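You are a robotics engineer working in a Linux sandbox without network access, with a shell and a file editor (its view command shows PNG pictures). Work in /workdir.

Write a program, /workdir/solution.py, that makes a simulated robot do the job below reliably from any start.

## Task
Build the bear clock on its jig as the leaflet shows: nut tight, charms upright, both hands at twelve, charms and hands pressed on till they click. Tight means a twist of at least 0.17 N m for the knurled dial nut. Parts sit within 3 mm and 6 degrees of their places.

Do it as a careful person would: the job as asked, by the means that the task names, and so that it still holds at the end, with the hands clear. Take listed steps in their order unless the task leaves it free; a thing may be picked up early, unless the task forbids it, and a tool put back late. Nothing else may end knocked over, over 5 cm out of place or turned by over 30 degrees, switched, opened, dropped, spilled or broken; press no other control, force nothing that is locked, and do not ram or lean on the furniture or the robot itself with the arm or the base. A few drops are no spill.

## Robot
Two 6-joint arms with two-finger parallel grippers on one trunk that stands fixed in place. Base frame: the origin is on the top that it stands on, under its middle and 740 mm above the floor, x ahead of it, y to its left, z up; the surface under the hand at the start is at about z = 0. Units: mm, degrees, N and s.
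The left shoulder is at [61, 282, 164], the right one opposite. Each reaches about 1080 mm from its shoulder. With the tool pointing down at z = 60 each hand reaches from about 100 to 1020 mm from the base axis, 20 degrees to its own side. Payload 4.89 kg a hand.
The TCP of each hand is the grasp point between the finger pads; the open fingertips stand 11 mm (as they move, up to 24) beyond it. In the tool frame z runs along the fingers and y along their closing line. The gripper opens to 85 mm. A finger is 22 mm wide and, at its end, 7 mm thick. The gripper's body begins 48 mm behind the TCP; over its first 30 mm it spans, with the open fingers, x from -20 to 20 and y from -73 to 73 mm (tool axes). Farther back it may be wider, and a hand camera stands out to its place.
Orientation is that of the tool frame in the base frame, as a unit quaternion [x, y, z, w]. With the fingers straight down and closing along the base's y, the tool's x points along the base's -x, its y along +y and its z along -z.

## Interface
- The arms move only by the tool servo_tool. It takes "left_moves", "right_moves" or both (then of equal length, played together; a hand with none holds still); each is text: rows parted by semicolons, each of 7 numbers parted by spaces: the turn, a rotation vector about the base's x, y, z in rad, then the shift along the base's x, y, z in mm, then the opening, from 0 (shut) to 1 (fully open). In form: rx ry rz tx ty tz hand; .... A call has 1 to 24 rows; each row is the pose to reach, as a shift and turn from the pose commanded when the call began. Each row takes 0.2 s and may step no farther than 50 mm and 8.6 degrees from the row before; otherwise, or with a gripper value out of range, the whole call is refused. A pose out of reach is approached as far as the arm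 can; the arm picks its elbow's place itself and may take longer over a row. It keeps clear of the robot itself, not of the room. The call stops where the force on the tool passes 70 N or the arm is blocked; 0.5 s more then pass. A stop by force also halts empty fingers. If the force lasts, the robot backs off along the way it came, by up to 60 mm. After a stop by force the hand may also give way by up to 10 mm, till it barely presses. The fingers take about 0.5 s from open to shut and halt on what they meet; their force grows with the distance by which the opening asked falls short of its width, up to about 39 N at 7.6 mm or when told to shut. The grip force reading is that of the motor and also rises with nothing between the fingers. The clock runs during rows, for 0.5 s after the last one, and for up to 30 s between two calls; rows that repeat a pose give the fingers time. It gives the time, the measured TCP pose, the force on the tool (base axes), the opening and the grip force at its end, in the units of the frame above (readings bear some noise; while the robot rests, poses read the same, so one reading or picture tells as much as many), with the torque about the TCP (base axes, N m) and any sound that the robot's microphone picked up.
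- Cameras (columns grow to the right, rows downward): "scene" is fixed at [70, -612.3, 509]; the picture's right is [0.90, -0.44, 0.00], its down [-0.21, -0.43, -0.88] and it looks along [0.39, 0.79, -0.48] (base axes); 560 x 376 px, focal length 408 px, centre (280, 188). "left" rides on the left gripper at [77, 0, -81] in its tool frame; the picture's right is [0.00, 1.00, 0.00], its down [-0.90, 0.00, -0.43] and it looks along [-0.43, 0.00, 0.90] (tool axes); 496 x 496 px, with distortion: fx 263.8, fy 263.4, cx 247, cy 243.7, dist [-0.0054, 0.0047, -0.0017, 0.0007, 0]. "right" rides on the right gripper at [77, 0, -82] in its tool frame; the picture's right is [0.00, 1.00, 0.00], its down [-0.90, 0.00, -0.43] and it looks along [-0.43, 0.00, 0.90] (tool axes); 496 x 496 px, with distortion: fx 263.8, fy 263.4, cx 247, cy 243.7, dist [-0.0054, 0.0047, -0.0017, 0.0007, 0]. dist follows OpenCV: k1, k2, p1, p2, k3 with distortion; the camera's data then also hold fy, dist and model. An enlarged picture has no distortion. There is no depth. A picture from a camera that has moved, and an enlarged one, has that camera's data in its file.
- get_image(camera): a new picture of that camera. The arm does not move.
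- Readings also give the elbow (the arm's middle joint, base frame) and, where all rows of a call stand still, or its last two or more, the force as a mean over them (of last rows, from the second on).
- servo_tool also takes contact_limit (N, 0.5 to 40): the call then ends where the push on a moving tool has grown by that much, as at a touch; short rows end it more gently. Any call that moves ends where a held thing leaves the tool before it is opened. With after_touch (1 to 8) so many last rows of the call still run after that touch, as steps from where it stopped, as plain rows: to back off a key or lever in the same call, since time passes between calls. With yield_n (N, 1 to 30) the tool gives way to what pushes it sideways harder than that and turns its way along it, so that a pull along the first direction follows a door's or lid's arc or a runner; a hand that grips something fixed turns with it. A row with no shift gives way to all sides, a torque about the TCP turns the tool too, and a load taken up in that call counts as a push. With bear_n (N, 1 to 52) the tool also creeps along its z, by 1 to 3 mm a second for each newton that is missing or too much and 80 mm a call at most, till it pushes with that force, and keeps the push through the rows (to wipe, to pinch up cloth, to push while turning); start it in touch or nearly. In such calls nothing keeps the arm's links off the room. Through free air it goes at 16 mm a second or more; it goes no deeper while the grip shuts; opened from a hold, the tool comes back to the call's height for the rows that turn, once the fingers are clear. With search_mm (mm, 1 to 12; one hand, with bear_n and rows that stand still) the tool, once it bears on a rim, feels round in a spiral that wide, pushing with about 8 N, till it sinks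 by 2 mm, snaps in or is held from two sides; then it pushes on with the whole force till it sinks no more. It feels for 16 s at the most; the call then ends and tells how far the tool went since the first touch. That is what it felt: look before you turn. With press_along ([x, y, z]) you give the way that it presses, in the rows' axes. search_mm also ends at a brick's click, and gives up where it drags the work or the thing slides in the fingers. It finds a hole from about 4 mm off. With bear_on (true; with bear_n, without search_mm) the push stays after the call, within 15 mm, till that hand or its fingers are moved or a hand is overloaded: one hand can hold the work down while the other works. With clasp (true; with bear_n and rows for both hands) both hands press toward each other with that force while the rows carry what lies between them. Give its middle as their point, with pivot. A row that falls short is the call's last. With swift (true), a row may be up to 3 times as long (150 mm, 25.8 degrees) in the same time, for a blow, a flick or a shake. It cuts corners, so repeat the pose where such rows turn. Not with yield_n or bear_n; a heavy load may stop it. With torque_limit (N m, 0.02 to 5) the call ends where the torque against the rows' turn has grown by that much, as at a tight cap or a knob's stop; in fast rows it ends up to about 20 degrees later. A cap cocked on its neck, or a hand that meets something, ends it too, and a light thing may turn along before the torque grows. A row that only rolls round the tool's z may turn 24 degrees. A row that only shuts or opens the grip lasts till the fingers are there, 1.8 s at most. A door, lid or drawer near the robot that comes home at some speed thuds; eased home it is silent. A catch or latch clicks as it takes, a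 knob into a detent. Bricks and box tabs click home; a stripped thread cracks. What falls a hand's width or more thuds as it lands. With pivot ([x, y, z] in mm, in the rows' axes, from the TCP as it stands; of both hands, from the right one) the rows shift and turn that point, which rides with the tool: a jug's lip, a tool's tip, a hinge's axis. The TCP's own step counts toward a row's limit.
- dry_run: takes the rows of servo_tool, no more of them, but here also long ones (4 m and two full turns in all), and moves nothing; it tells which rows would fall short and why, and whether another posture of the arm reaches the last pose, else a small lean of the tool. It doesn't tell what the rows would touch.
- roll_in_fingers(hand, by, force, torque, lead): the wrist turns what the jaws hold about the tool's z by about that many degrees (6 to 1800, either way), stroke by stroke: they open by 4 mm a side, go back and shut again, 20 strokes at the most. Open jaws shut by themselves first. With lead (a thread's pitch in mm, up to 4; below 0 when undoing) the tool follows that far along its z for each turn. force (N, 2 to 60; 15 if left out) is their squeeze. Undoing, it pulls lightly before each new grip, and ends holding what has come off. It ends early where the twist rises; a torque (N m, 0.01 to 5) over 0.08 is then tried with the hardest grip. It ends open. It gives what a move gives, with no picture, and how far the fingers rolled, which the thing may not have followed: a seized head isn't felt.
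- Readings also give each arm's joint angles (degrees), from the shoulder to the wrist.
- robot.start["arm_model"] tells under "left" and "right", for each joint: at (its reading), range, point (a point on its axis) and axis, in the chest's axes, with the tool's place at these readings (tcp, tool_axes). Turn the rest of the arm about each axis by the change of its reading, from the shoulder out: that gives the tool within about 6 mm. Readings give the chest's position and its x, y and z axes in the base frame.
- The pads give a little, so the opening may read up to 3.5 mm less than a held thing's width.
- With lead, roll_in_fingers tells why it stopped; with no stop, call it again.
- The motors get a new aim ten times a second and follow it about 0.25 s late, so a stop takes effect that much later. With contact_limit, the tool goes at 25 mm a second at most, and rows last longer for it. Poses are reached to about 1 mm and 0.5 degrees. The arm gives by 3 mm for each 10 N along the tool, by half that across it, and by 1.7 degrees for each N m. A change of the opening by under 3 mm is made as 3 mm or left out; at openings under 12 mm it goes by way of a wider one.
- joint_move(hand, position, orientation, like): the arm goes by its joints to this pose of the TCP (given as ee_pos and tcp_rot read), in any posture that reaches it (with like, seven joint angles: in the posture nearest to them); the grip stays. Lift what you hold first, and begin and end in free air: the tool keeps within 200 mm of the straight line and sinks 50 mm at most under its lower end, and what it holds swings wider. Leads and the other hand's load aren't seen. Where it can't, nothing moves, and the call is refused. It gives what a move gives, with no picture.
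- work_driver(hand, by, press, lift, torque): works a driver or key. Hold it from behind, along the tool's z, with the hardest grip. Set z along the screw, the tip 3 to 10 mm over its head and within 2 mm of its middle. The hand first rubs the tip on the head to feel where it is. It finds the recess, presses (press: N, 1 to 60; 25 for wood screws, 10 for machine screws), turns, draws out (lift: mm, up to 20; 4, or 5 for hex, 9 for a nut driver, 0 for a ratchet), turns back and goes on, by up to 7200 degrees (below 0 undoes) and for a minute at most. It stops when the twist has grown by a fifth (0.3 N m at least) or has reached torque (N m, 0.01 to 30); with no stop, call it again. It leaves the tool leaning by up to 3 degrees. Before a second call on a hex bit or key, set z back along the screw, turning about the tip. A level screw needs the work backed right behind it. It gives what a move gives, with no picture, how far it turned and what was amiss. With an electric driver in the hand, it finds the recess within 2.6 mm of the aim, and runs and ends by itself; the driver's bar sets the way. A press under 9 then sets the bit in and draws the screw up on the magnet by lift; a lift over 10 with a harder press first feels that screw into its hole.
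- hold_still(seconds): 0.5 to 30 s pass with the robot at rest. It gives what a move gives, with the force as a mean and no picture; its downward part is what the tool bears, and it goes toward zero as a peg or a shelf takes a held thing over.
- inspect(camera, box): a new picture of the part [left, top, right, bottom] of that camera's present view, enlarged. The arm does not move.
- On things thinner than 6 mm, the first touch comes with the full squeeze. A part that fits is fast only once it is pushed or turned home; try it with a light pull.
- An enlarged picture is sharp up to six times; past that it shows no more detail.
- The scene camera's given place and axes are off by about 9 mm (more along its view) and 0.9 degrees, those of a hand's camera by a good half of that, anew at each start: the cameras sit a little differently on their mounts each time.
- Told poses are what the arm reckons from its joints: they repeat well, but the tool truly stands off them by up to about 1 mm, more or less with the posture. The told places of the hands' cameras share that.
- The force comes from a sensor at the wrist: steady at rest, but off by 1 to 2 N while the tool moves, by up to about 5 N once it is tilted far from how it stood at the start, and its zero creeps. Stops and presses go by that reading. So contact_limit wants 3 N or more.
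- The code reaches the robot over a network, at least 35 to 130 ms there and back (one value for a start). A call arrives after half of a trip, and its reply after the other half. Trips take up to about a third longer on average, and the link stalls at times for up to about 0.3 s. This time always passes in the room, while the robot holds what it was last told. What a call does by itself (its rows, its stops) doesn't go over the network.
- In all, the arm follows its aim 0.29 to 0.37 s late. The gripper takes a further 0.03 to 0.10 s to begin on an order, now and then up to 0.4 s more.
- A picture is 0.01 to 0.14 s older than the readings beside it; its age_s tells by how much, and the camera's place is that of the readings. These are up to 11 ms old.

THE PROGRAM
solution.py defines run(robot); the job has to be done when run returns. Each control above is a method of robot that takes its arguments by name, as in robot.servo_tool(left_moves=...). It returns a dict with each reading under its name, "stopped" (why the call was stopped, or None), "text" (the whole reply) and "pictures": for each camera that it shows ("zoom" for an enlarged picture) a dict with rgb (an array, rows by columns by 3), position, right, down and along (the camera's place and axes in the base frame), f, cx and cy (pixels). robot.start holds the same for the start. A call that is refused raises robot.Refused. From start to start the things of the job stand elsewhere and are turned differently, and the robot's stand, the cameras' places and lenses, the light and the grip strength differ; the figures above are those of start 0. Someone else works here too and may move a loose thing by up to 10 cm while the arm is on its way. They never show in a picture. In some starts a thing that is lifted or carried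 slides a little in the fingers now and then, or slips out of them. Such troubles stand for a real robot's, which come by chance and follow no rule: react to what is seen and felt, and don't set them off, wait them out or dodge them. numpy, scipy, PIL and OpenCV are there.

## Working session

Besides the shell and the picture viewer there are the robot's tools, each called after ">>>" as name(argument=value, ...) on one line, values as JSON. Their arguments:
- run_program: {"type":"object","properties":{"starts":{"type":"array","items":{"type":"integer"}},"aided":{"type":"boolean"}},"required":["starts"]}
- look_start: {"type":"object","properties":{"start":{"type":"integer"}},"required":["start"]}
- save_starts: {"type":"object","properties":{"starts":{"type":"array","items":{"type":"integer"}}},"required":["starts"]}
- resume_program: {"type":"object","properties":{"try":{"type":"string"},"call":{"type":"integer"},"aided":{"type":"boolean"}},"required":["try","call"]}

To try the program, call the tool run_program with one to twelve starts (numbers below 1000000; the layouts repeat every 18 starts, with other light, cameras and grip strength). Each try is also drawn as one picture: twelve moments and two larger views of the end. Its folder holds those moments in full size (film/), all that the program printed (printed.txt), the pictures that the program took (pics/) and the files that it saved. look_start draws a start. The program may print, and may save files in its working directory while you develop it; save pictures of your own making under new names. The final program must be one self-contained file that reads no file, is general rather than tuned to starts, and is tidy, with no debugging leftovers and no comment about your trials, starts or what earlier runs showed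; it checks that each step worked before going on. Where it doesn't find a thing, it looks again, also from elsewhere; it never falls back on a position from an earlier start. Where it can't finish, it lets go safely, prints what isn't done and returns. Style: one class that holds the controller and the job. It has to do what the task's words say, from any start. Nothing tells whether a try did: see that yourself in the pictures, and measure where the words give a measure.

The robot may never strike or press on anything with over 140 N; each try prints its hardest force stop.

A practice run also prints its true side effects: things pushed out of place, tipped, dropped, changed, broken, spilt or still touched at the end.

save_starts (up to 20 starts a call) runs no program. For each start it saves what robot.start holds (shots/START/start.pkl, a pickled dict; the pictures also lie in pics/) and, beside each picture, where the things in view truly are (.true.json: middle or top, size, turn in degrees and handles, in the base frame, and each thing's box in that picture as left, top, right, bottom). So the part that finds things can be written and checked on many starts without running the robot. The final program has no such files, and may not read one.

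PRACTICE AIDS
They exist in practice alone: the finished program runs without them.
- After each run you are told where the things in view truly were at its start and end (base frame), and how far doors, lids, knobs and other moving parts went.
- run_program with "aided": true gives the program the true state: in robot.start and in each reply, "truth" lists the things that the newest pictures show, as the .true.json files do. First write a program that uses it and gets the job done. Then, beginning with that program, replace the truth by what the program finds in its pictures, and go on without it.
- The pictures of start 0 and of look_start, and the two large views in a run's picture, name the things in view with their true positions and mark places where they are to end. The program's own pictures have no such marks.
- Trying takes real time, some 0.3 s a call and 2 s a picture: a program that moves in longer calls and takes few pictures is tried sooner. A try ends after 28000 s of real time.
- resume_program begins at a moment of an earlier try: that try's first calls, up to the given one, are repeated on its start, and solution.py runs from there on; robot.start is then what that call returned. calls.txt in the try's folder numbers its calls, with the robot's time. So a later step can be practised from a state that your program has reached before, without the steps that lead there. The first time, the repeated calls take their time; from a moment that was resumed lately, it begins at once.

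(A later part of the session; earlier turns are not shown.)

>>> run_program(starts=[113,128,143,126,127,129,130,131,132,135,136,137])

```text
start 113: the program ran to its end; ended at 1322 s after 754 calls; force stops 0; side effects: none; picture: runs/049_start113/film.png
truly, at the start (base frame, mm): clock movement middle [476.0, 118.0, 27.0], turned 98.0 degrees; bear dial middle [382.0, 505.0, 65.0], turned -89.0 degrees; knurled dial nut middle [399.0, 107.0, 5.0], turned 174.0 degrees; pegged bear middle [141.0, 95.0, 9.0], turned 94.0 degrees; pegged bear middle [89.0, 50.0, 9.0], turned 56.0 degrees; pegged bear middle [180.0, 7.0, 16.0], turned -97.0 degrees; pegged bear middle [101.0, -66.0, 9.0], turned 74.0 degrees; pegged heart middle [274.0, -150.0, 9.0], turned 94.0 degrees; pegged heart middle [381.0, 250.0, 8.0], turned 22.0 degrees; pegged heart middle [406.0, 190.0, 9.0], turned -177.0 degrees; pegged heart middle [374.0, 60.0, 9.0], turned -3.0 degrees; pegged star middle [227.0, 490.0, 9.0], turned 73.0 degrees; pegged star middle [396.0, 369.0, 9.0], turned 11.0 degrees; pegged star middle [74.0, -121.0, 9.0], turned -153.0 degrees; pegged star middle [59.0, 232.0, 9.0], turned -22.0 degrees; hour hand middle [378.0, -22.0, 5.0], turned -81.0 degrees
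truly, at the end (base frame, mm): clock movement middle [266.0, 310.0, 73.0], turned -90.0 degrees; bear dial middle [258.0, 310.0, 67.0], turned -89.0 degrees; knurled dial nut middle [255.0, 310.0, 76.0], turned 75.0 degrees; pegged bear middle [342.0, 311.0, 73.0], turned -89.0 degrees; pegged bear middle [258.0, 224.0, 73.0], turned -89.0 degrees; pegged bear middle [170.0, 308.0, 73.0], turned -89.0 degrees; pegged bear middle [254.0, 396.0, 73.0], turned -88.0 degrees; pegged heart middle [296.0, 385.0, 73.0], turned -89.0 degrees; pegged heart middle [330.0, 268.0, 73.0], turned -89.0 degrees; pegged heart middle [213.0, 234.0, 73.0], turned -89.0 degrees; pegged heart middle [179.0, 351.0, 73.0], turned -89.0 degrees; pegged star middle [301.0, 236.0, 73.0], turned -90.0 degrees; pegged star middle [180.0, 266.0, 73.0], turned 55.0 degrees; pegged star middle [327.0, 355.0, 73.0], turned 55.0 degrees; pegged star middle [211.0, 382.0, 73.0], turned -162.0 degrees; hour hand middle [276.0, 311.0, 87.0], turned -88.0 degrees
The clock is built.
done 17 clock 1322.2
cpu 71 s

start 128: the program ran to its end; ended at 1389 s after 784 calls; force stops 0; side effects: none; picture: runs/049_start128/film.png
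truly, at the start (base frame, mm): clock movement middle [440.0, 178.0, 27.0], turned 161.0 degrees; bear dial middle [340.0, 637.0, 65.0], turned -106.0 degrees; knurled dial nut middle [529.0, 44.0, 5.0], turned -115.0 degrees; pegged bear middle [284.0, 206.0, 10.0], turned -86.0 degrees; pegged bear middle [230.0, 113.0, 16.0], turned -85.0 degrees; pegged bear middle [230.0, 57.0, 16.0], turned -97.0 degrees; pegged bear middle [251.0, -76.0, 9.0], turned 1.0 degrees; pegged heart middle [452.0, 284.0, 9.0], turned -77.0 degrees; pegged heart middle [541.0, -42.0, 9.0], turned 8.0 degrees; pegged heart middle [526.0, 98.0, 9.0], turned -2.0 degrees; pegged star middle [177.0, 255.0, 9.0], turned -95.0 degrees; pegged star middle [120.0, 118.0, 9.0], turned 90.0 degrees; pegged star middle [459.0, 91.0, 9.0], turned -9.0 degrees; pegged star middle [563.0, 158.0, 9.0], turned 2.0 degrees; hour hand middle [462.0, 29.0, 5.0], turned -69.0 degrees; minute hand middle [473.0, -38.0, 6.0], turned -128.0 degrees
truly, at the end (base frame, mm): clock movement middle [317.0, 360.0, 73.0], turned -90.0 degrees; bear dial middle [308.0, 360.0, 67.0], turned -90.0 degrees; knurled dial nut middle [306.0, 360.0, 76.0], turned 138.0 degrees; pegged bear middle [393.0, 360.0, 73.0], turned -91.0 degrees; pegged bear middle [307.0, 274.0, 73.0], turned -90.0 degrees; pegged bear middle [221.0, 359.0, 73.0], turned -91.0 degrees; pegged heart middle [379.0, 317.0, 73.0], turned -93.0 degrees; pegged heart middle [262.0, 285.0, 73.0], turned -87.0 degrees; pegged heart middle [347.0, 435.0, 73.0], turned -87.0 degrees; pegged heart middle [230.0, 403.0, 73.0], turned -91.0 degrees; pegged star middle [349.0, 287.0, 73.0], turned -18.0 degrees; pegged star middle [231.0, 318.0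, 73.0], turned -18.0 degrees; pegged star middle [262.0, 433.0, 73.0], turned -163.0 degrees; pegged star middle [381.0, 403.0, 73.0], turned -89.0 degrees; hour hand middle [327.0, 360.0, 87.0], turned -90.0 degrees; minute hand middle [336.0, 360.0, 99.0], turned -89.0 degrees
The clock is built.
done 17 clock 1388.7
cpu 64 s

start 143: the program ran to its end; ended at 1601 s after 924 calls; force stops 0; side effects: none; picture: runs/049_start143/film.png
truly, at the start (base frame, mm): clock movement middle [480.0, 359.0, 27.0], turned -103.0 degrees; bear dial middle [306.0, 594.0, 65.0], turned -124.0 degrees; knurled dial nut middle [521.0, 132.0, 5.0], turned -49.0 degrees; pegged bear middle [340.0, 228.0, 9.0], turned 57.0 degrees; pegged bear middle [230.0, 113.0, 16.0], turned -85.0 degrees; pegged bear middle [102.0, 213.0, 9.0], turned -107.0 degrees; pegged bear middle [230.0, 1.0, 16.0], turned -84.0 degrees; pegged heart middle [554.0, -19.0, 9.0], turned -100.0 degrees; pegged heart middle [284.0, 113.0, 16.0], turned -84.0 degrees; pegged heart middle [186.0, 334.0, 10.0], turned 36.0 degrees; pegged heart middle [261.0, 204.0, 10.0], turned 75.0 degrees; pegged star middle [273.0, -84.0, 9.0], turned -63.0 degrees; pegged star middle [431.0, 257.0, 12.0], turned -25.0 degrees; pegged star middle [514.0, 46.0, 9.0], turned -9.0 degrees; pegged star middle [115.0, 138.0, 9.0], turned -146.0 degrees; hour hand middle [436.0, 127.0, 5.0], turned -116.0 degrees
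truly, at the end (base frame, mm): clock movement middle [316.0, 359.0, 73.0], turned -90.0 degrees; bear dial middle [308.0, 360.0, 67.0], turned -88.0 degrees; knurled dial nut middle [305.0, 359.0, 76.0], turned -163.0 degrees; pegged bear middle [392.0, 363.0, 73.0], turned -89.0 degrees; pegged bear middle [303.0, 445.0, 73.0], turned -88.0 degrees; pegged bear middle [309.0, 274.0, 73.0], turned -87.0 degrees; pegged bear middle [220.0, 357.0, 73.0], turned -88.0 degrees; pegged heart middle [345.0, 435.0, 73.0], turned -87.0 degrees; pegged heart middle [228.0, 400.0, 73.0], turned -87.0 degrees; pegged heart middle [380.0, 319.0, 73.0], turned -90.0 degrees; pegged heart middle [264.0, 284.0, 73.0], turned -87.0 degrees; pegged star middle [379.0, 404.0, 73.0], turned -160.0 degrees; pegged star middle [234.0, 314.0, 73.0], turned -90.0 degrees; pegged star middle [351.0, 285.0, 73.0], turned -160.0 degrees; pegged star middle [258.0, 432.0, 73.0], turned 127.0 degrees; hour hand middle [326.0, 360.0, 87.0], turned -88.0 degrees
The clock is built.
done 17 clock 1601.4
cpu 87 s

start 126: the program ran to its end; ended at 1469 s after 850 calls; force stops 0; side effects: none; picture: runs/049_start126/film.png
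truly, at the start (base frame, mm): clock movement middle [503.0, 72.0, 27.0], turned -174.0 degrees; bear dial middle [260.0, 584.0, 65.0], turned -55.0 degrees; knurled dial nut middle [498.0, -43.0, 5.0], turned 157.0 degrees; pegged bear middle [317.0, 94.0, 10.0], turned 116.0 degrees; pegged bear middle [265.0, 8.0, 16.0], turned -95.0 degrees; pegged bear middle [255.0, -47.0, 16.0], turned -107.0 degrees; pegged bear middle [245.0, -102.0, 16.0], turned -94.0 degrees; pegged heart middle [546.0, 238.0, 9.0], turned 2.0 degrees; pegged heart middle [508.0, 159.0, 9.0], turned 92.0 degrees; pegged heart middle [140.0, 166.0, 9.0], turned -167.0 degrees; pegged star middle [274.0, -219.0, 9.0], turned -91.0 degrees; pegged star middle [436.0, 261.0, 9.0], turned 62.0 degrees; pegged star middle [324.0, -203.0, 9.0], turned -162.0 degrees; hour hand middle [641.0, -63.0, 5.0], turned -159.0 degrees; minute hand middle [469.0, -145.0, 6.0], turned -171.0 degrees; leaflet middle [699.0, 284.0, 133.0], turned -91.0 degrees
truly, at the end (base frame, mm): clock movement middle [316.0, 260.0, 73.0], turned -91.0 degrees; bear dial middle [308.0, 260.0, 67.0], turned -90.0 degrees; knurled dial nut middle [305.0, 260.0, 76.0], turned 47.0 degrees; pegged bear middle [392.0, 261.0, 73.0], turned -90.0 degrees; pegged bear middle [306.0, 346.0, 73.0], turned -90.0 degrees; pegged bear middle [220.0, 260.0, 73.0], turned -90.0 degrees; pegged bear middle [307.0, 174.0, 73.0], turned -90.0 degrees; pegged heart middle [347.0, 335.0, 73.0], turned -88.0 degrees; pegged heart middle [261.0, 185.0, 73.0], turned -90.0 degrees; pegged heart middle [229.0, 303.0, 73.0], turned -89.0 degrees; pegged heart middle [379.0, 217.0, 73.0], turned -92.0 degrees; pegged star middle [378.0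, 303.0, 73.0], turned 126.0 degrees; pegged star middle [349.0, 187.0, 73.0], turned -19.0 degrees; pegged star middle [232.0, 217.0, 73.0], turned -91.0 degrees; pegged star middle [260.0, 335.0, 73.0], turned 54.0 degrees; hour hand middle [326.0, 260.0, 87.0], turned -91.0 degrees
The clock is built.
done 17 clock 1468.7
cpu 73 s

start 127: the program ran to its end; ended at 1228 s after 724 calls; force stops 0; side effects: none; picture: runs/049_start127/film.png
truly, at the start (base frame, mm): clock movement middle [576.0, -38.0, 27.0], turned -69.0 degrees; bear dial middle [269.0, 533.0, 65.0], turned -85.0 degrees; knurled dial nut middle [460.0, 188.0, 5.0], turned 64.0 degrees; pegged bear middle [298.0, 128.0, 9.0], turned -156.0 degrees; pegged bear middle [230.0, 13.0, 16.0], turned -85.0 degrees; pegged bear middle [230.0, -43.0, 16.0], turned -97.0 degrees; pegged bear middle [230.0, -99.0, 16.0], turned -84.0 degrees; pegged heart middle [552.0, 273.0, 9.0], turned -31.0 degrees; pegged heart middle [75.0, 112.0, 9.0], turned 131.0 degrees; pegged heart middle [159.0, -27.0, 9.0], turned -61.0 degrees; pegged heart middle [118.0, 27.0, 9.0], turned 173.0 degrees; pegged star middle [292.0, -186.0, 9.0], turned 87.0 degrees; pegged star middle [340.0, -213.0, 9.0], turned 97.0 degrees; pegged star middle [488.0, 270.0, 9.0], turned -9.0 degrees; pegged star middle [427.0, 135.0, 9.0], turned -115.0 degrees; hour hand middle [476.0, 27.0, 5.0], turned 43.0 degrees
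truly, at the end (base frame, mm): clock movement middle [316.0, 260.0, 73.0], turned -89.0 degrees; bear dial middle [308.0, 261.0, 67.0], turned -88.0 degrees; knurled dial nut middle [305.0, 260.0, 76.0], turned -37.0 degrees; pegged bear middle [393.0, 264.0, 73.0], turned -88.0 degrees; pegged bear middle [221.0, 257.0, 73.0], turned -87.0 degrees; pegged bear middle [303.0, 346.0, 73.0], turned -88.0 degrees; pegged bear middle [310.0, 174.0, 73.0], turned -88.0 degrees; pegged heart middle [381.0, 220.0, 73.0], turned -87.0 degrees; pegged heart middle [345.0, 336.0, 73.0], turned -89.0 degrees; pegged heart middle [229.0, 301.0, 73.0], turned -88.0 degrees; pegged heart middle [264.0, 184.0, 73.0], turned -84.0 degrees; pegged star middle [260.0, 335.0, 73.0], turned -15.0 degrees; pegged star middle [379.0, 308.0, 73.0], turned -18.0 degrees; pegged star middle [233.0, 213.0, 73.0], turned -159.0 degrees; pegged star middle [350.0, 187.0, 73.0], turned 129.0 degrees; hour hand middle [326.0, 261.0, 87.0], turned -88.0 degrees
The clock is built.
done 17 clock 1227.5
cpu 64 s

start 129: the program ran to its end; ended at 1341 s after 767 calls; force stops 0; side effects: none; picture: runs/049_start129/film.png
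truly, at the start (base frame, mm): clock movement middle [582.0, -278.0, 27.0], turned 148.0 degrees; bear dial middle [496.0, 447.0, 5.0], turned 141.0 degrees; knurled dial nut middle [433.0, -30.0, 5.0], turned -98.0 degrees; pegged bear middle [96.0, 96.0, 9.0], turned -20.0 degrees; pegged bear middle [233.0, -104.0, 16.0], turned -84.0 degrees; pegged bear middle [235.0, -160.0, 16.0], turned -95.0 degrees; pegged bear middle [240.0, -253.0, 10.0], turned -4.0 degrees; pegged heart middle [93.0, -37.0, 9.0], turned -152.0 degrees; pegged heart middle [426.0, 148.0, 8.0], turned 31.0 degrees; pegged heart middle [500.0, 217.0, 9.0], turned -42.0 degrees; pegged heart middle [322.0, -259.0, 9.0], turned -142.0 degrees; pegged star middle [469.0, 50.0, 9.0], turned -84.0 degrees; pegged star middle [555.0, -68.0, 9.0], turned -32.0 degrees; pegged star middle [127.0, -124.0, 9.0], turned 130.0 degrees; pegged star middle [265.0, -6.0, 8.0], turned 36.0 degrees; hour hand middle [490.0, -53.0, 5.0], turned 38.0 degrees
truly, at the end (base frame, mm): clock movement middle [317.0, 161.0, 73.0], turned -90.0 degrees; bear dial middle [309.0, 160.0, 67.0], turned -88.0 degrees; knurled dial nut middle [306.0, 161.0, 76.0], turned 156.0 degrees; pegged bear middle [304.0, 246.0, 73.0], turned -87.0 degrees; pegged bear middle [393.0, 163.0, 73.0], turned -88.0 degrees; pegged bear middle [310.0, 74.0, 73.0], turned -89.0 degrees; pegged bear middle [221.0, 158.0, 73.0], turned -89.0 degrees; pegged heart middle [229.0, 201.0, 73.0], turned -89.0 degrees; pegged heart middle [381.0, 120.0, 73.0], turned -89.0 degrees; pegged heart middle [264.0, 84.0, 73.0], turned -88.0 degrees; pegged heart middle [345.0, 236.0, 73.0], turned -89.0 degrees; pegged star middle [231.0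, 114.0, 73.0], turned 128.0 degrees; pegged star middle [261.0, 232.0, 73.0], turned -161.0 degrees; pegged star middle [379.0, 207.0, 73.0], turned -17.0 degrees; pegged star middle [350.0, 86.0, 73.0], turned 129.0 degrees; hour hand middle [326.0, 161.0, 87.0], turned -88.0 degrees
The clock is built.
done 17 clock 1340.6
cpu 66 s

start 130: the program ran to its end; ended at 1688 s after 929 calls; force stops 0; side effects: none; picture: runs/049_start130/film.png
truly, at the start (base frame, mm): clock movement middle [537.0, 124.0, 27.0], turned 107.0 degrees; bear dial middle [232.0, 639.0, 65.0], turned -90.0 degrees; knurled dial nut middle [424.0, 83.0, 5.0], turned 0.0 degrees; pegged bear middle [77.0, 179.0, 9.0], turned -16.0 degrees; pegged bear middle [133.0, 198.0, 9.0], turned -60.0 degrees; pegged bear middle [230.0, 57.0, 16.0], turned -97.0 degrees; pegged bear middle [108.0, 11.0, 9.0], turned -104.0 degrees; pegged heart middle [316.0, 211.0, 9.0], turned -4.0 degrees; pegged heart middle [234.0, -86.0, 9.0], turned 43.0 degrees; pegged star middle [454.0, 162.0, 9.0], turned -88.0 degrees; pegged star middle [495.0, 247.0, 9.0], turned 132.0 degrees; pegged star middle [175.0, 343.0, 8.0], turned 45.0 degrees; pegged star middle [261.0, 208.0, 10.0], turned -147.0 degrees; hour hand middle [441.0, 41.0, 5.0], turned -80.0 degrees; minute hand middle [444.0, -89.0, 6.0], turned -32.0 degrees; leaflet middle [673.0, 399.0, 133.0], turned -91.0 degrees
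truly, at the end (base frame, mm): bear dial middle [309.0, 360.0, 67.0], turned -90.0 degrees; knurled dial nut middle [305.0, 360.0, 76.0], turned -112.0 degrees; pegged bear middle [306.0, 274.0, 73.0], turned -90.0 degrees; pegged bear middle [393.0, 359.0, 73.0], turned -91.0 degrees; pegged bear middle [307.0, 446.0, 73.0], turned -90.0 degrees; pegged bear middle [221.0, 360.0, 73.0], turned -90.0 degrees; pegged heart middle [231.0, 403.0, 73.0], turned -90.0 degrees; pegged heart middle [379.0, 316.0, 73.0], turned -90.0 degrees; pegged heart middle [348.0, 434.0, 73.0], turned -88.0 degrees; pegged star middle [229.0, 316.0, 73.0], turned 125.0 degrees; pegged star middle [264.0, 436.0, 73.0], turned -18.0 degrees; pegged star middle [349.0, 283.0, 73.0], turned -162.0 degrees; pegged star middle [379.0, 403.0, 73.0], turned 53.0 degrees; hour hand middle [326.0, 360.0, 87.0], turned -90.0 degrees; minute hand middle [336.0, 360.0, 99.0], turned -90.0 degrees
The clock is built.
done 17 clock 1688.3
cpu 85 s

start 131: the program ran to its end; ended at 1338 s after 774 calls; force stops 0; side effects: none; picture: runs/049_start131/film.png
truly, at the start (base frame, mm): clock movement middle [476.0, 118.0, 27.0], turned 98.0 degrees; bear dial middle [382.0, 505.0, 65.0], turned -89.0 degrees; knurled dial nut middle [399.0, 107.0, 5.0], turned 174.0 degrees; pegged bear middle [180.0, 7.0, 16.0], turned -97.0 degrees; pegged bear middle [101.0, -66.0, 9.0], turned 74.0 degrees; pegged heart middle [274.0, -150.0, 9.0], turned 94.0 degrees; pegged heart middle [381.0, 250.0, 8.0], turned 22.0 degrees; pegged heart middle [406.0, 190.0, 9.0], turned -177.0 degrees; pegged heart middle [374.0, 60.0, 9.0], turned -3.0 degrees; pegged star middle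 [396.0, 369.0, 9.0], turned 11.0 degrees; pegged star middle [74.0, -121.0, 9.0], turned -153.0 degrees; pegged star middle [59.0, 232.0, 9.0], turned -22.0 degrees; hour hand middle [378.0, -22.0, 5.0], turned -81.0 degrees; minute hand middle [547.0, -61.0, 6.0], turned -142.0 degrees; leaflet middle [665.0, 306.0, 133.0], turned -90.0 degrees; wooden block middle [384.0, 505.0, 30.0], turned -89.0 degrees
truly, at the end (base frame, mm): clock movement middle [266.0, 310.0, 73.0], turned -90.0 degrees; bear dial middle [258.0, 311.0, 67.0], turned -90.0 degrees; knurled dial nut middle [255.0, 310.0, 76.0], turned 74.0 degrees; pegged bear middle [342.0, 311.0, 73.0], turned -90.0 degrees; pegged bear middle [256.0, 225.0, 73.0], turned -91.0 degrees; pegged bear middle [170.0, 310.0, 73.0], turned -90.0 degrees; pegged bear middle [256.0, 397.0, 73.0], turned -90.0 degrees; pegged heart middle [297.0, 385.0, 73.0], turned -89.0 degrees; pegged heart middle [329.0, 268.0, 73.0], turned -90.0 degrees; pegged heart middle [211.0, 236.0, 73.0], turned -91.0 degrees; pegged heart middle [180.0, 353.0, 73.0], turned -91.0 degrees; pegged star middle [299.0, 238.0, 73.0], turned -17.0 degrees; pegged star middle [179.0, 268.0, 73.0], turned 53.0 degrees; pegged star middle [328.0, 355.0, 73.0], turned 55.0 degrees; pegged star middle [212.0, 384.0, 73.0], turned -163.0 degrees; hour hand middle [276.0, 311.0, 87.0], turned -89.0 degrees
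The clock is built.
done 17 clock 1337.7
cpu 68 s

start 132: the program ran to its end; ended at 1319 s after 749 calls; force stops 0; side effects: none; picture: runs/049_start132/film.png
truly, at the start (base frame, mm): clock movement middle [449.0, 711.0, 27.0], turned -132.0 degrees; bear dial middle [320.0, 1053.0, 65.0], turned -80.0 degrees; knurled dial nut middle [425.0, 622.0, 5.0], turned -57.0 degrees; pegged bear middle [156.0, 676.0, 9.0], turned 30.0 degrees; pegged bear middle [89.0, 581.0, 9.0], turned -19.0 degrees; pegged bear middle [193.0, 404.0, 9.0], turned -73.0 degrees; pegged heart middle [534.0, 485.0, 9.0], turned -2.0 degrees; pegged heart middle [414.0, 525.0, 9.0], turned 158.0 degrees; pegged heart middle [481.0, 439.0, 9.0], turned 150.0 degrees; pegged heart middle [281.0, 337.0, 9.0], turned -79.0 degrees; pegged star middle [432.0, 834.0, 9.0], turned -108.0 degrees; pegged star middle [429.0, 341.0, 9.0], turned -53.0 degrees; pegged star middle [354.0, 561.0, 9.0], turned -65.0 degrees; pegged star middle [368.0, 656.0, 9.0], turned 94.0 degrees; hour hand middle [507.0, 527.0, 5.0], turned -77.0 degrees; minute hand middle [412.0, 454.0, 6.0], turned 177.0 degrees
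truly, at the end (base frame, mm): clock movement middle [266.0, 810.0, 73.0], turned -89.0 degrees; bear dial middle [258.0, 810.0, 67.0], turned -88.0 degrees; knurled dial nut middle [255.0, 810.0, 76.0], turned -167.0 degrees; pegged bear middle [342.0, 814.0, 73.0], turned -87.0 degrees; pegged bear middle [260.0, 724.0, 73.0], turned -86.0 degrees; pegged bear middle [171.0, 807.0, 73.0], turned -88.0 degrees; pegged bear middle [253.0, 896.0, 73.0], turned -88.0 degrees; pegged heart middle [215.0, 734.0, 73.0], turned -87.0 degrees; pegged heart middle [331.0, 770.0, 73.0], turned -88.0 degrees; pegged heart middle [178.0, 850.0, 73.0], turned -88.0 degrees; pegged heart middle [295.0, 886.0, 73.0], turned -90.0 degrees; pegged star middle [300.0, 736.0, 73.0], turned 129.0 degrees; pegged star middle [329.0, 855.0, 73.0], turned -160.0 degrees; pegged star middle [210.0, 881.0, 73.0], turned -159.0 degrees; pegged star middle [183.0, 766.0, 73.0], turned -15.0 degrees; hour hand middle [276.0, 811.0, 87.0], turned -88.0 degrees
The clock is built.
done 17 clock 1318.8
cpu 61 s

start 135: the program ran to its end; ended at 1328 s after 742 calls; force stops 0; side effects: none; picture: runs/049_start135/film.png
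truly, at the start (base frame, mm): clock movement middle [508.0, 372.0, 27.0], turned -9.0 degrees; bear dial middle [246.0, 606.0, 65.0], turned -78.0 degrees; knurled dial nut middle [409.0, 151.0, 5.0], turned 164.0 degrees; pegged bear middle [230.0, 169.0, 16.0], turned -90.0 degrees; pegged bear middle [97.0, 165.0, 9.0], turned 77.0 degrees; pegged bear middle [147.0, 101.0, 9.0], turned 3.0 degrees; pegged bear middle [89.0, -8.0, 9.0], turned -20.0 degrees; pegged heart middle [601.0, 102.0, 9.0], turned 177.0 degrees; pegged heart middle [272.0, -99.0, 9.0], turned 83.0 degrees; pegged heart middle [509.0, 243.0, 9.0], turned -32.0 degrees; pegged heart middle [512.0, 164.0, 9.0], turned -174.0 degrees; pegged star middle [132.0, -103.0, 9.0], turned -58.0 degrees; pegged star middle [454.0, 281.0, 9.0], turned 132.0 degrees; pegged star middle [506.0, 76.0, 9.0], turned -147.0 degrees; pegged star middle [151.0, 195.0, 9.0], turned -120.0 degrees; hour hand middle [432.0, 92.0, 5.0], turned 57.0 degrees
truly, at the end (base frame, mm): clock movement middle [316.0, 360.0, 73.0], turned -91.0 degrees; bear dial middle [308.0, 360.0, 67.0], turned -90.0 degrees; knurled dial nut middle [305.0, 360.0, 76.0], turned 58.0 degrees; pegged bear middle [306.0, 274.0, 73.0], turned -90.0 degrees; pegged bear middle [392.0, 360.0, 73.0], turned -90.0 degrees; pegged bear middle [220.0, 360.0, 73.0], turned -90.0 degrees; pegged bear middle [306.0, 446.0, 73.0], turned -90.0 degrees; pegged heart middle [230.0, 403.0, 73.0], turned -91.0 degrees; pegged heart middle [347.0, 435.0, 73.0], turned -90.0 degrees; pegged heart middle [379.0, 317.0, 73.0], turned -90.0 degrees; pegged heart middle [261.0, 286.0, 73.0], turned -89.0 degrees; pegged star middle [380.0, 402.0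, 73.0], turned -162.0 degrees; pegged star middle [348.0, 287.0, 73.0], turned -17.0 degrees; pegged star middle [261.0, 434.0, 73.0], turned 125.0 degrees; pegged star middle [229.0, 317.0, 73.0], turned 126.0 degrees; hour hand middle [326.0, 360.0, 87.0], turned -90.0 degrees
The clock is built.
done 17 clock 1328.2
cpu 65 s

start 136: the program ran to its end; ended at 1314 s after 756 calls; force stops 0; side effects: none; picture: runs/049_start136/film.png
truly, at the start (base frame, mm): clock movement middle [557.0, 54.0, 27.0], turned -30.0 degrees; bear dial middle [350.0, 692.0, 65.0], turned -119.0 degrees; knurled dial nut middle [424.0, 152.0, 5.0], turned -75.0 degrees; pegged bear middle [258.0, 215.0, 9.0], turned 94.0 degrees; pegged bear middle [49.0, 177.0, 9.0], turned -154.0 degrees; pegged bear middle [230.0, 57.0, 16.0], turned -97.0 degrees; pegged bear middle [207.0, -95.0, 9.0], turned 156.0 degrees; pegged heart middle [425.0, 350.0, 9.0], turned -161.0 degrees; pegged heart middle [204.0, 231.0, 9.0], turned -52.0 degrees; pegged heart middle [359.0, 226.0, 9.0], turned 138.0 degrees; pegged star middle [490.0, 289.0, 9.0], turned 161.0 degrees; pegged star middle [491.0, 219.0, 9.0], turned 148.0 degrees; pegged star middle [475.0, 110.0, 9.0], turned 33.0 degrees; hour hand middle [440.0, 18.0, 5.0], turned 68.0 degrees; minute hand middle [419.0, -125.0, 6.0], turned 67.0 degrees; leaflet middle [672.0, 450.0, 133.0], turned -84.0 degrees
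truly, at the end (base frame, mm): bear dial middle [308.0, 360.0, 67.0], turned -91.0 degrees; knurled dial nut middle [305.0, 360.0, 76.0], turned -176.0 degrees; pegged bear middle [392.0, 359.0, 73.0], turned -91.0 degrees; pegged bear middle [305.0, 274.0, 73.0], turned -91.0 degrees; pegged bear middle [220.0, 362.0, 73.0], turned -91.0 degrees; pegged bear middle [307.0, 446.0, 73.0], turned -92.0 degrees; pegged heart middle [260.0, 286.0, 73.0], turned -92.0 degrees; pegged heart middle [378.0, 316.0, 73.0], turned -91.0 degrees; pegged heart middle [230.0, 404.0, 73.0], turned -90.0 degrees; pegged heart middle [348.0, 434.0, 73.0], turned -88.0 degrees; pegged star middle [228.0, 319.0, 73.0], turned 53.0 degrees; pegged star middle [264.0, 435.0, 73.0], turned -91.0 degrees; pegged star middle [345.0, 286.0, 73.0], turned 52.0 degrees; pegged star middle [381.0, 402.0, 73.0], turned -91.0 degrees; hour hand middle [326.0, 360.0, 87.0], turned -91.0 degrees; minute hand middle [335.0, 360.0, 99.0], turned -90.0 degrees
The clock is built.
done 17 clock 1313.6
cpu 64 s

start 137: the program ran to its end; ended at 1282 s after 761 calls; force stops 0; side effects: none; picture: runs/049_start137/film.png
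truly, at the start (base frame, mm): clock movement middle [517.0, 313.0, 27.0], turned -115.0 degrees; bear dial middle [391.0, 641.0, 65.0], turned -101.0 degrees; knurled dial nut middle [477.0, 93.0, 5.0], turned 119.0 degrees; pegged bear middle [309.0, 233.0, 10.0], turned -32.0 degrees; pegged bear middle [228.0, 171.0, 16.0], turned 35.0 degrees; pegged heart middle [474.0, 143.0, 9.0], turned -100.0 degrees; pegged heart middle [83.0, 212.0, 9.0], turned -51.0 degrees; pegged heart middle [527.0, 45.0, 9.0], turned -1.0 degrees; pegged heart middle [285.0, 114.0, 16.0], turned 163.0 degrees; pegged star middle [433.0, 342.0, 9.0], turned 38.0 degrees; pegged star middle [418.0, 172.0, 9.0], turned 128.0 degrees; pegged star middle [174.0, -95.0, 9.0], turned 93.0 degrees; pegged star middle [405.0, 97.0, 9.0], turned 107.0 degrees; hour hand middle [462.0, 17.0, 5.0], turned -78.0 degrees; minute hand middle [341.0, -115.0, 6.0], turned -43.0 degrees; drying board middle [285.0, 85.0, 7.0], turned -90.0 degrees
truly, at the end (base frame, mm): clock movement middle [316.0, 361.0, 73.0], turned -90.0 degrees; bear dial middle [308.0, 361.0, 67.0], turned -88.0 degrees; knurled dial nut middle [305.0, 361.0, 76.0], turned -7.0 degrees; pegged bear middle [393.0, 363.0, 73.0], turned -89.0 degrees; pegged bear middle [304.0, 446.0, 73.0], turned -88.0 degrees; pegged bear middle [309.0, 275.0, 73.0], turned -87.0 degrees; pegged bear middle [221.0, 358.0, 73.0], turned -88.0 degrees; pegged heart middle [264.0, 285.0, 73.0], turned -87.0 degrees; pegged heart middle [229.0, 401.0, 73.0], turned -88.0 degrees; pegged heart middle [346.0, 436.0, 73.0], turned -87.0 degrees; pegged heart middle [380.0, 319.0, 73.0], turned -89.0 degrees; pegged star middle [352.0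, 287.0, 73.0], turned -88.0 degrees; pegged star middle [232.0, 317.0, 73.0], turned -16.0 degrees; pegged star middle [379.0, 407.0, 73.0], turned -16.0 degrees; pegged star middle [261.0, 435.0, 73.0], turned -16.0 degrees; hour hand middle [326.0, 361.0, 87.0], turned -87.0 degrees
The clock is built.
done 17 clock 1281.6
cpu 62 s
```

```bash
cd /workdir; export OMP_NUM_THREADS=1; python3 t_heard.py 049 | cut -c1-220; python3 t_slip.py 049 | cut -c1-220; cat t_heard.py t_slip.py lg.sh; ls runs/049_start130; grep -c . runs/049_start130/log.txt; grep -h "[A-Z][A-Z][A-Z][A-Z]" runs/049_*/log.txt | awk '{print $3,$4}' | sort | uniq -c | sort -rn
```

```text
049_start113 net 14
049_start126 net 14
049_start127 net 14
049_start128 net 14
049_start129 net 14
049_start130 net 14
049_start131 net 14
049_start132 net 14
049_start135 net 14
049_start136 net 14
049_start137 net 14
049_start143 net 14
049_start113 ['hour@663 z110']
049_start126 []
049_start127 []
049_start128 []
049_start129 []
049_start130 []
049_start131 []
049_start132 []
049_start135 []
049_start136 []
049_start137 ['hour@712 z134']
049_start143 []
from lib import *
for d in sorted(glob.glob('runs/'+sys.argv[1]+'*/rec.pkl')):
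    R=pickle.load(open(d,'rb')); ev=[(i+1+R['first'],rep['heard']) for i,(n,k,rep) in enumerate(R['calls']) if isinstance(rep,dict) and rep.get('heard')]
    S=[(int(l.split()[0]),l.split('=====')[1].strip()) for l in open(d.replace('rec.pkl','log.txt')) if '=====' in l]+[(9999,'')]
    odd=[]
    for (a,n),(b,_) in zip(S,S[1:]):
        h=[(c,t) for c,t in ev if a<c<=b]
        if [t for _,t in h]!=['snap']*(n.split()[0] not in('movement','dial','nut')): odd.append((n,a,h))
    txt=' '.join(str(h) for _,h in ev)
    print(d.split('/')[1],'net',txt.count('snap')-txt.count('pop'),*odd)
from lib import *
for d in sorted(sum([glob.glob(f'/workdir/runs/{r}_start*') for r in sys.argv[1:]],[])):
    R=pickle.load(open(d+'/rec.pkl','rb')); steps=[(int(l.split()[0]),l.split()[3]) for l in open(d+'/log.txt') if '=====' in l]; out=[]
    for i,(n,k,r) in enumerate(R['calls']):
        if isinstance(r,dict):
            s=str(r.get('stopped')); t=r.get('text','')
            st=[b for a,b in steps if a<=i][-1:] 
            if 'left the tool' in s:
                h='left' if 'left hand' in s else 'right'; out.append('%s@%d z%d'%(st[0],i+1,r[h+'_ee_pos'][2]))
            elif 'leant' in t or ('stopped' in s and 'contact' not in s and 'touch' not in s and n=='servo_tool' and not k.get('contact_limit') and not k.get('search_mm')): out.append('!!%s@%d %s'%(st,i+1,s[:70]))
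    print(d.split('/')[-1],out)
#!/bin/bash
# lg.sh RUN [step-prefix] : short log
awk -v k="===== $2" '/=====/{if(k!="===== ")f=0} index($0,k){f=1} f && $1 ~ /^[0-9]+$/' /workdir/runs/$1/log.txt | grep -vE "^ *[0-9]+ +[0-9.]+ (base|down) " | sed 's/  */ /g; s/np.float64//g' | cut -c1-${W:-125}
bench.pkl
calls.txt
film
film.png
log.txt
pics
printed.txt
rec.pkl
solution.py
state_114.pkl
state_194.pkl
state_261.pkl
state_291.pkl
state_321.pkl
state_373.pkl
state_441.pkl
state_513.pkl
state_54.pkl
state_541.pkl
state_638.pkl
state_671.pkl
state_702.pkl
state_754.pkl
state_797.pkl
state_848.pkl
state_889.pkl
287
     26 PRESS ON
      7 SEARCHED [
      7 MAKE ROOM
      6 RECOVER star
      2 SEARCHED [-0.14
      2 SEARCHED [-0.02
      2 RECOVER bear
      1 TURN HOME
      1 SEARCHED [0.59
      1 SEARCHED [0.08
      1 SEARCHED [-0.66
      1 SEARCHED [-0.6
      1 SEARCHED [-0.4
      1 SEARCHED [-0.38
      1 SEARCHED [-0.18
      1 RECOVER movement
      1 RECOVER hour
      1 RECOVER heart
      1 MOVE FAILED
```

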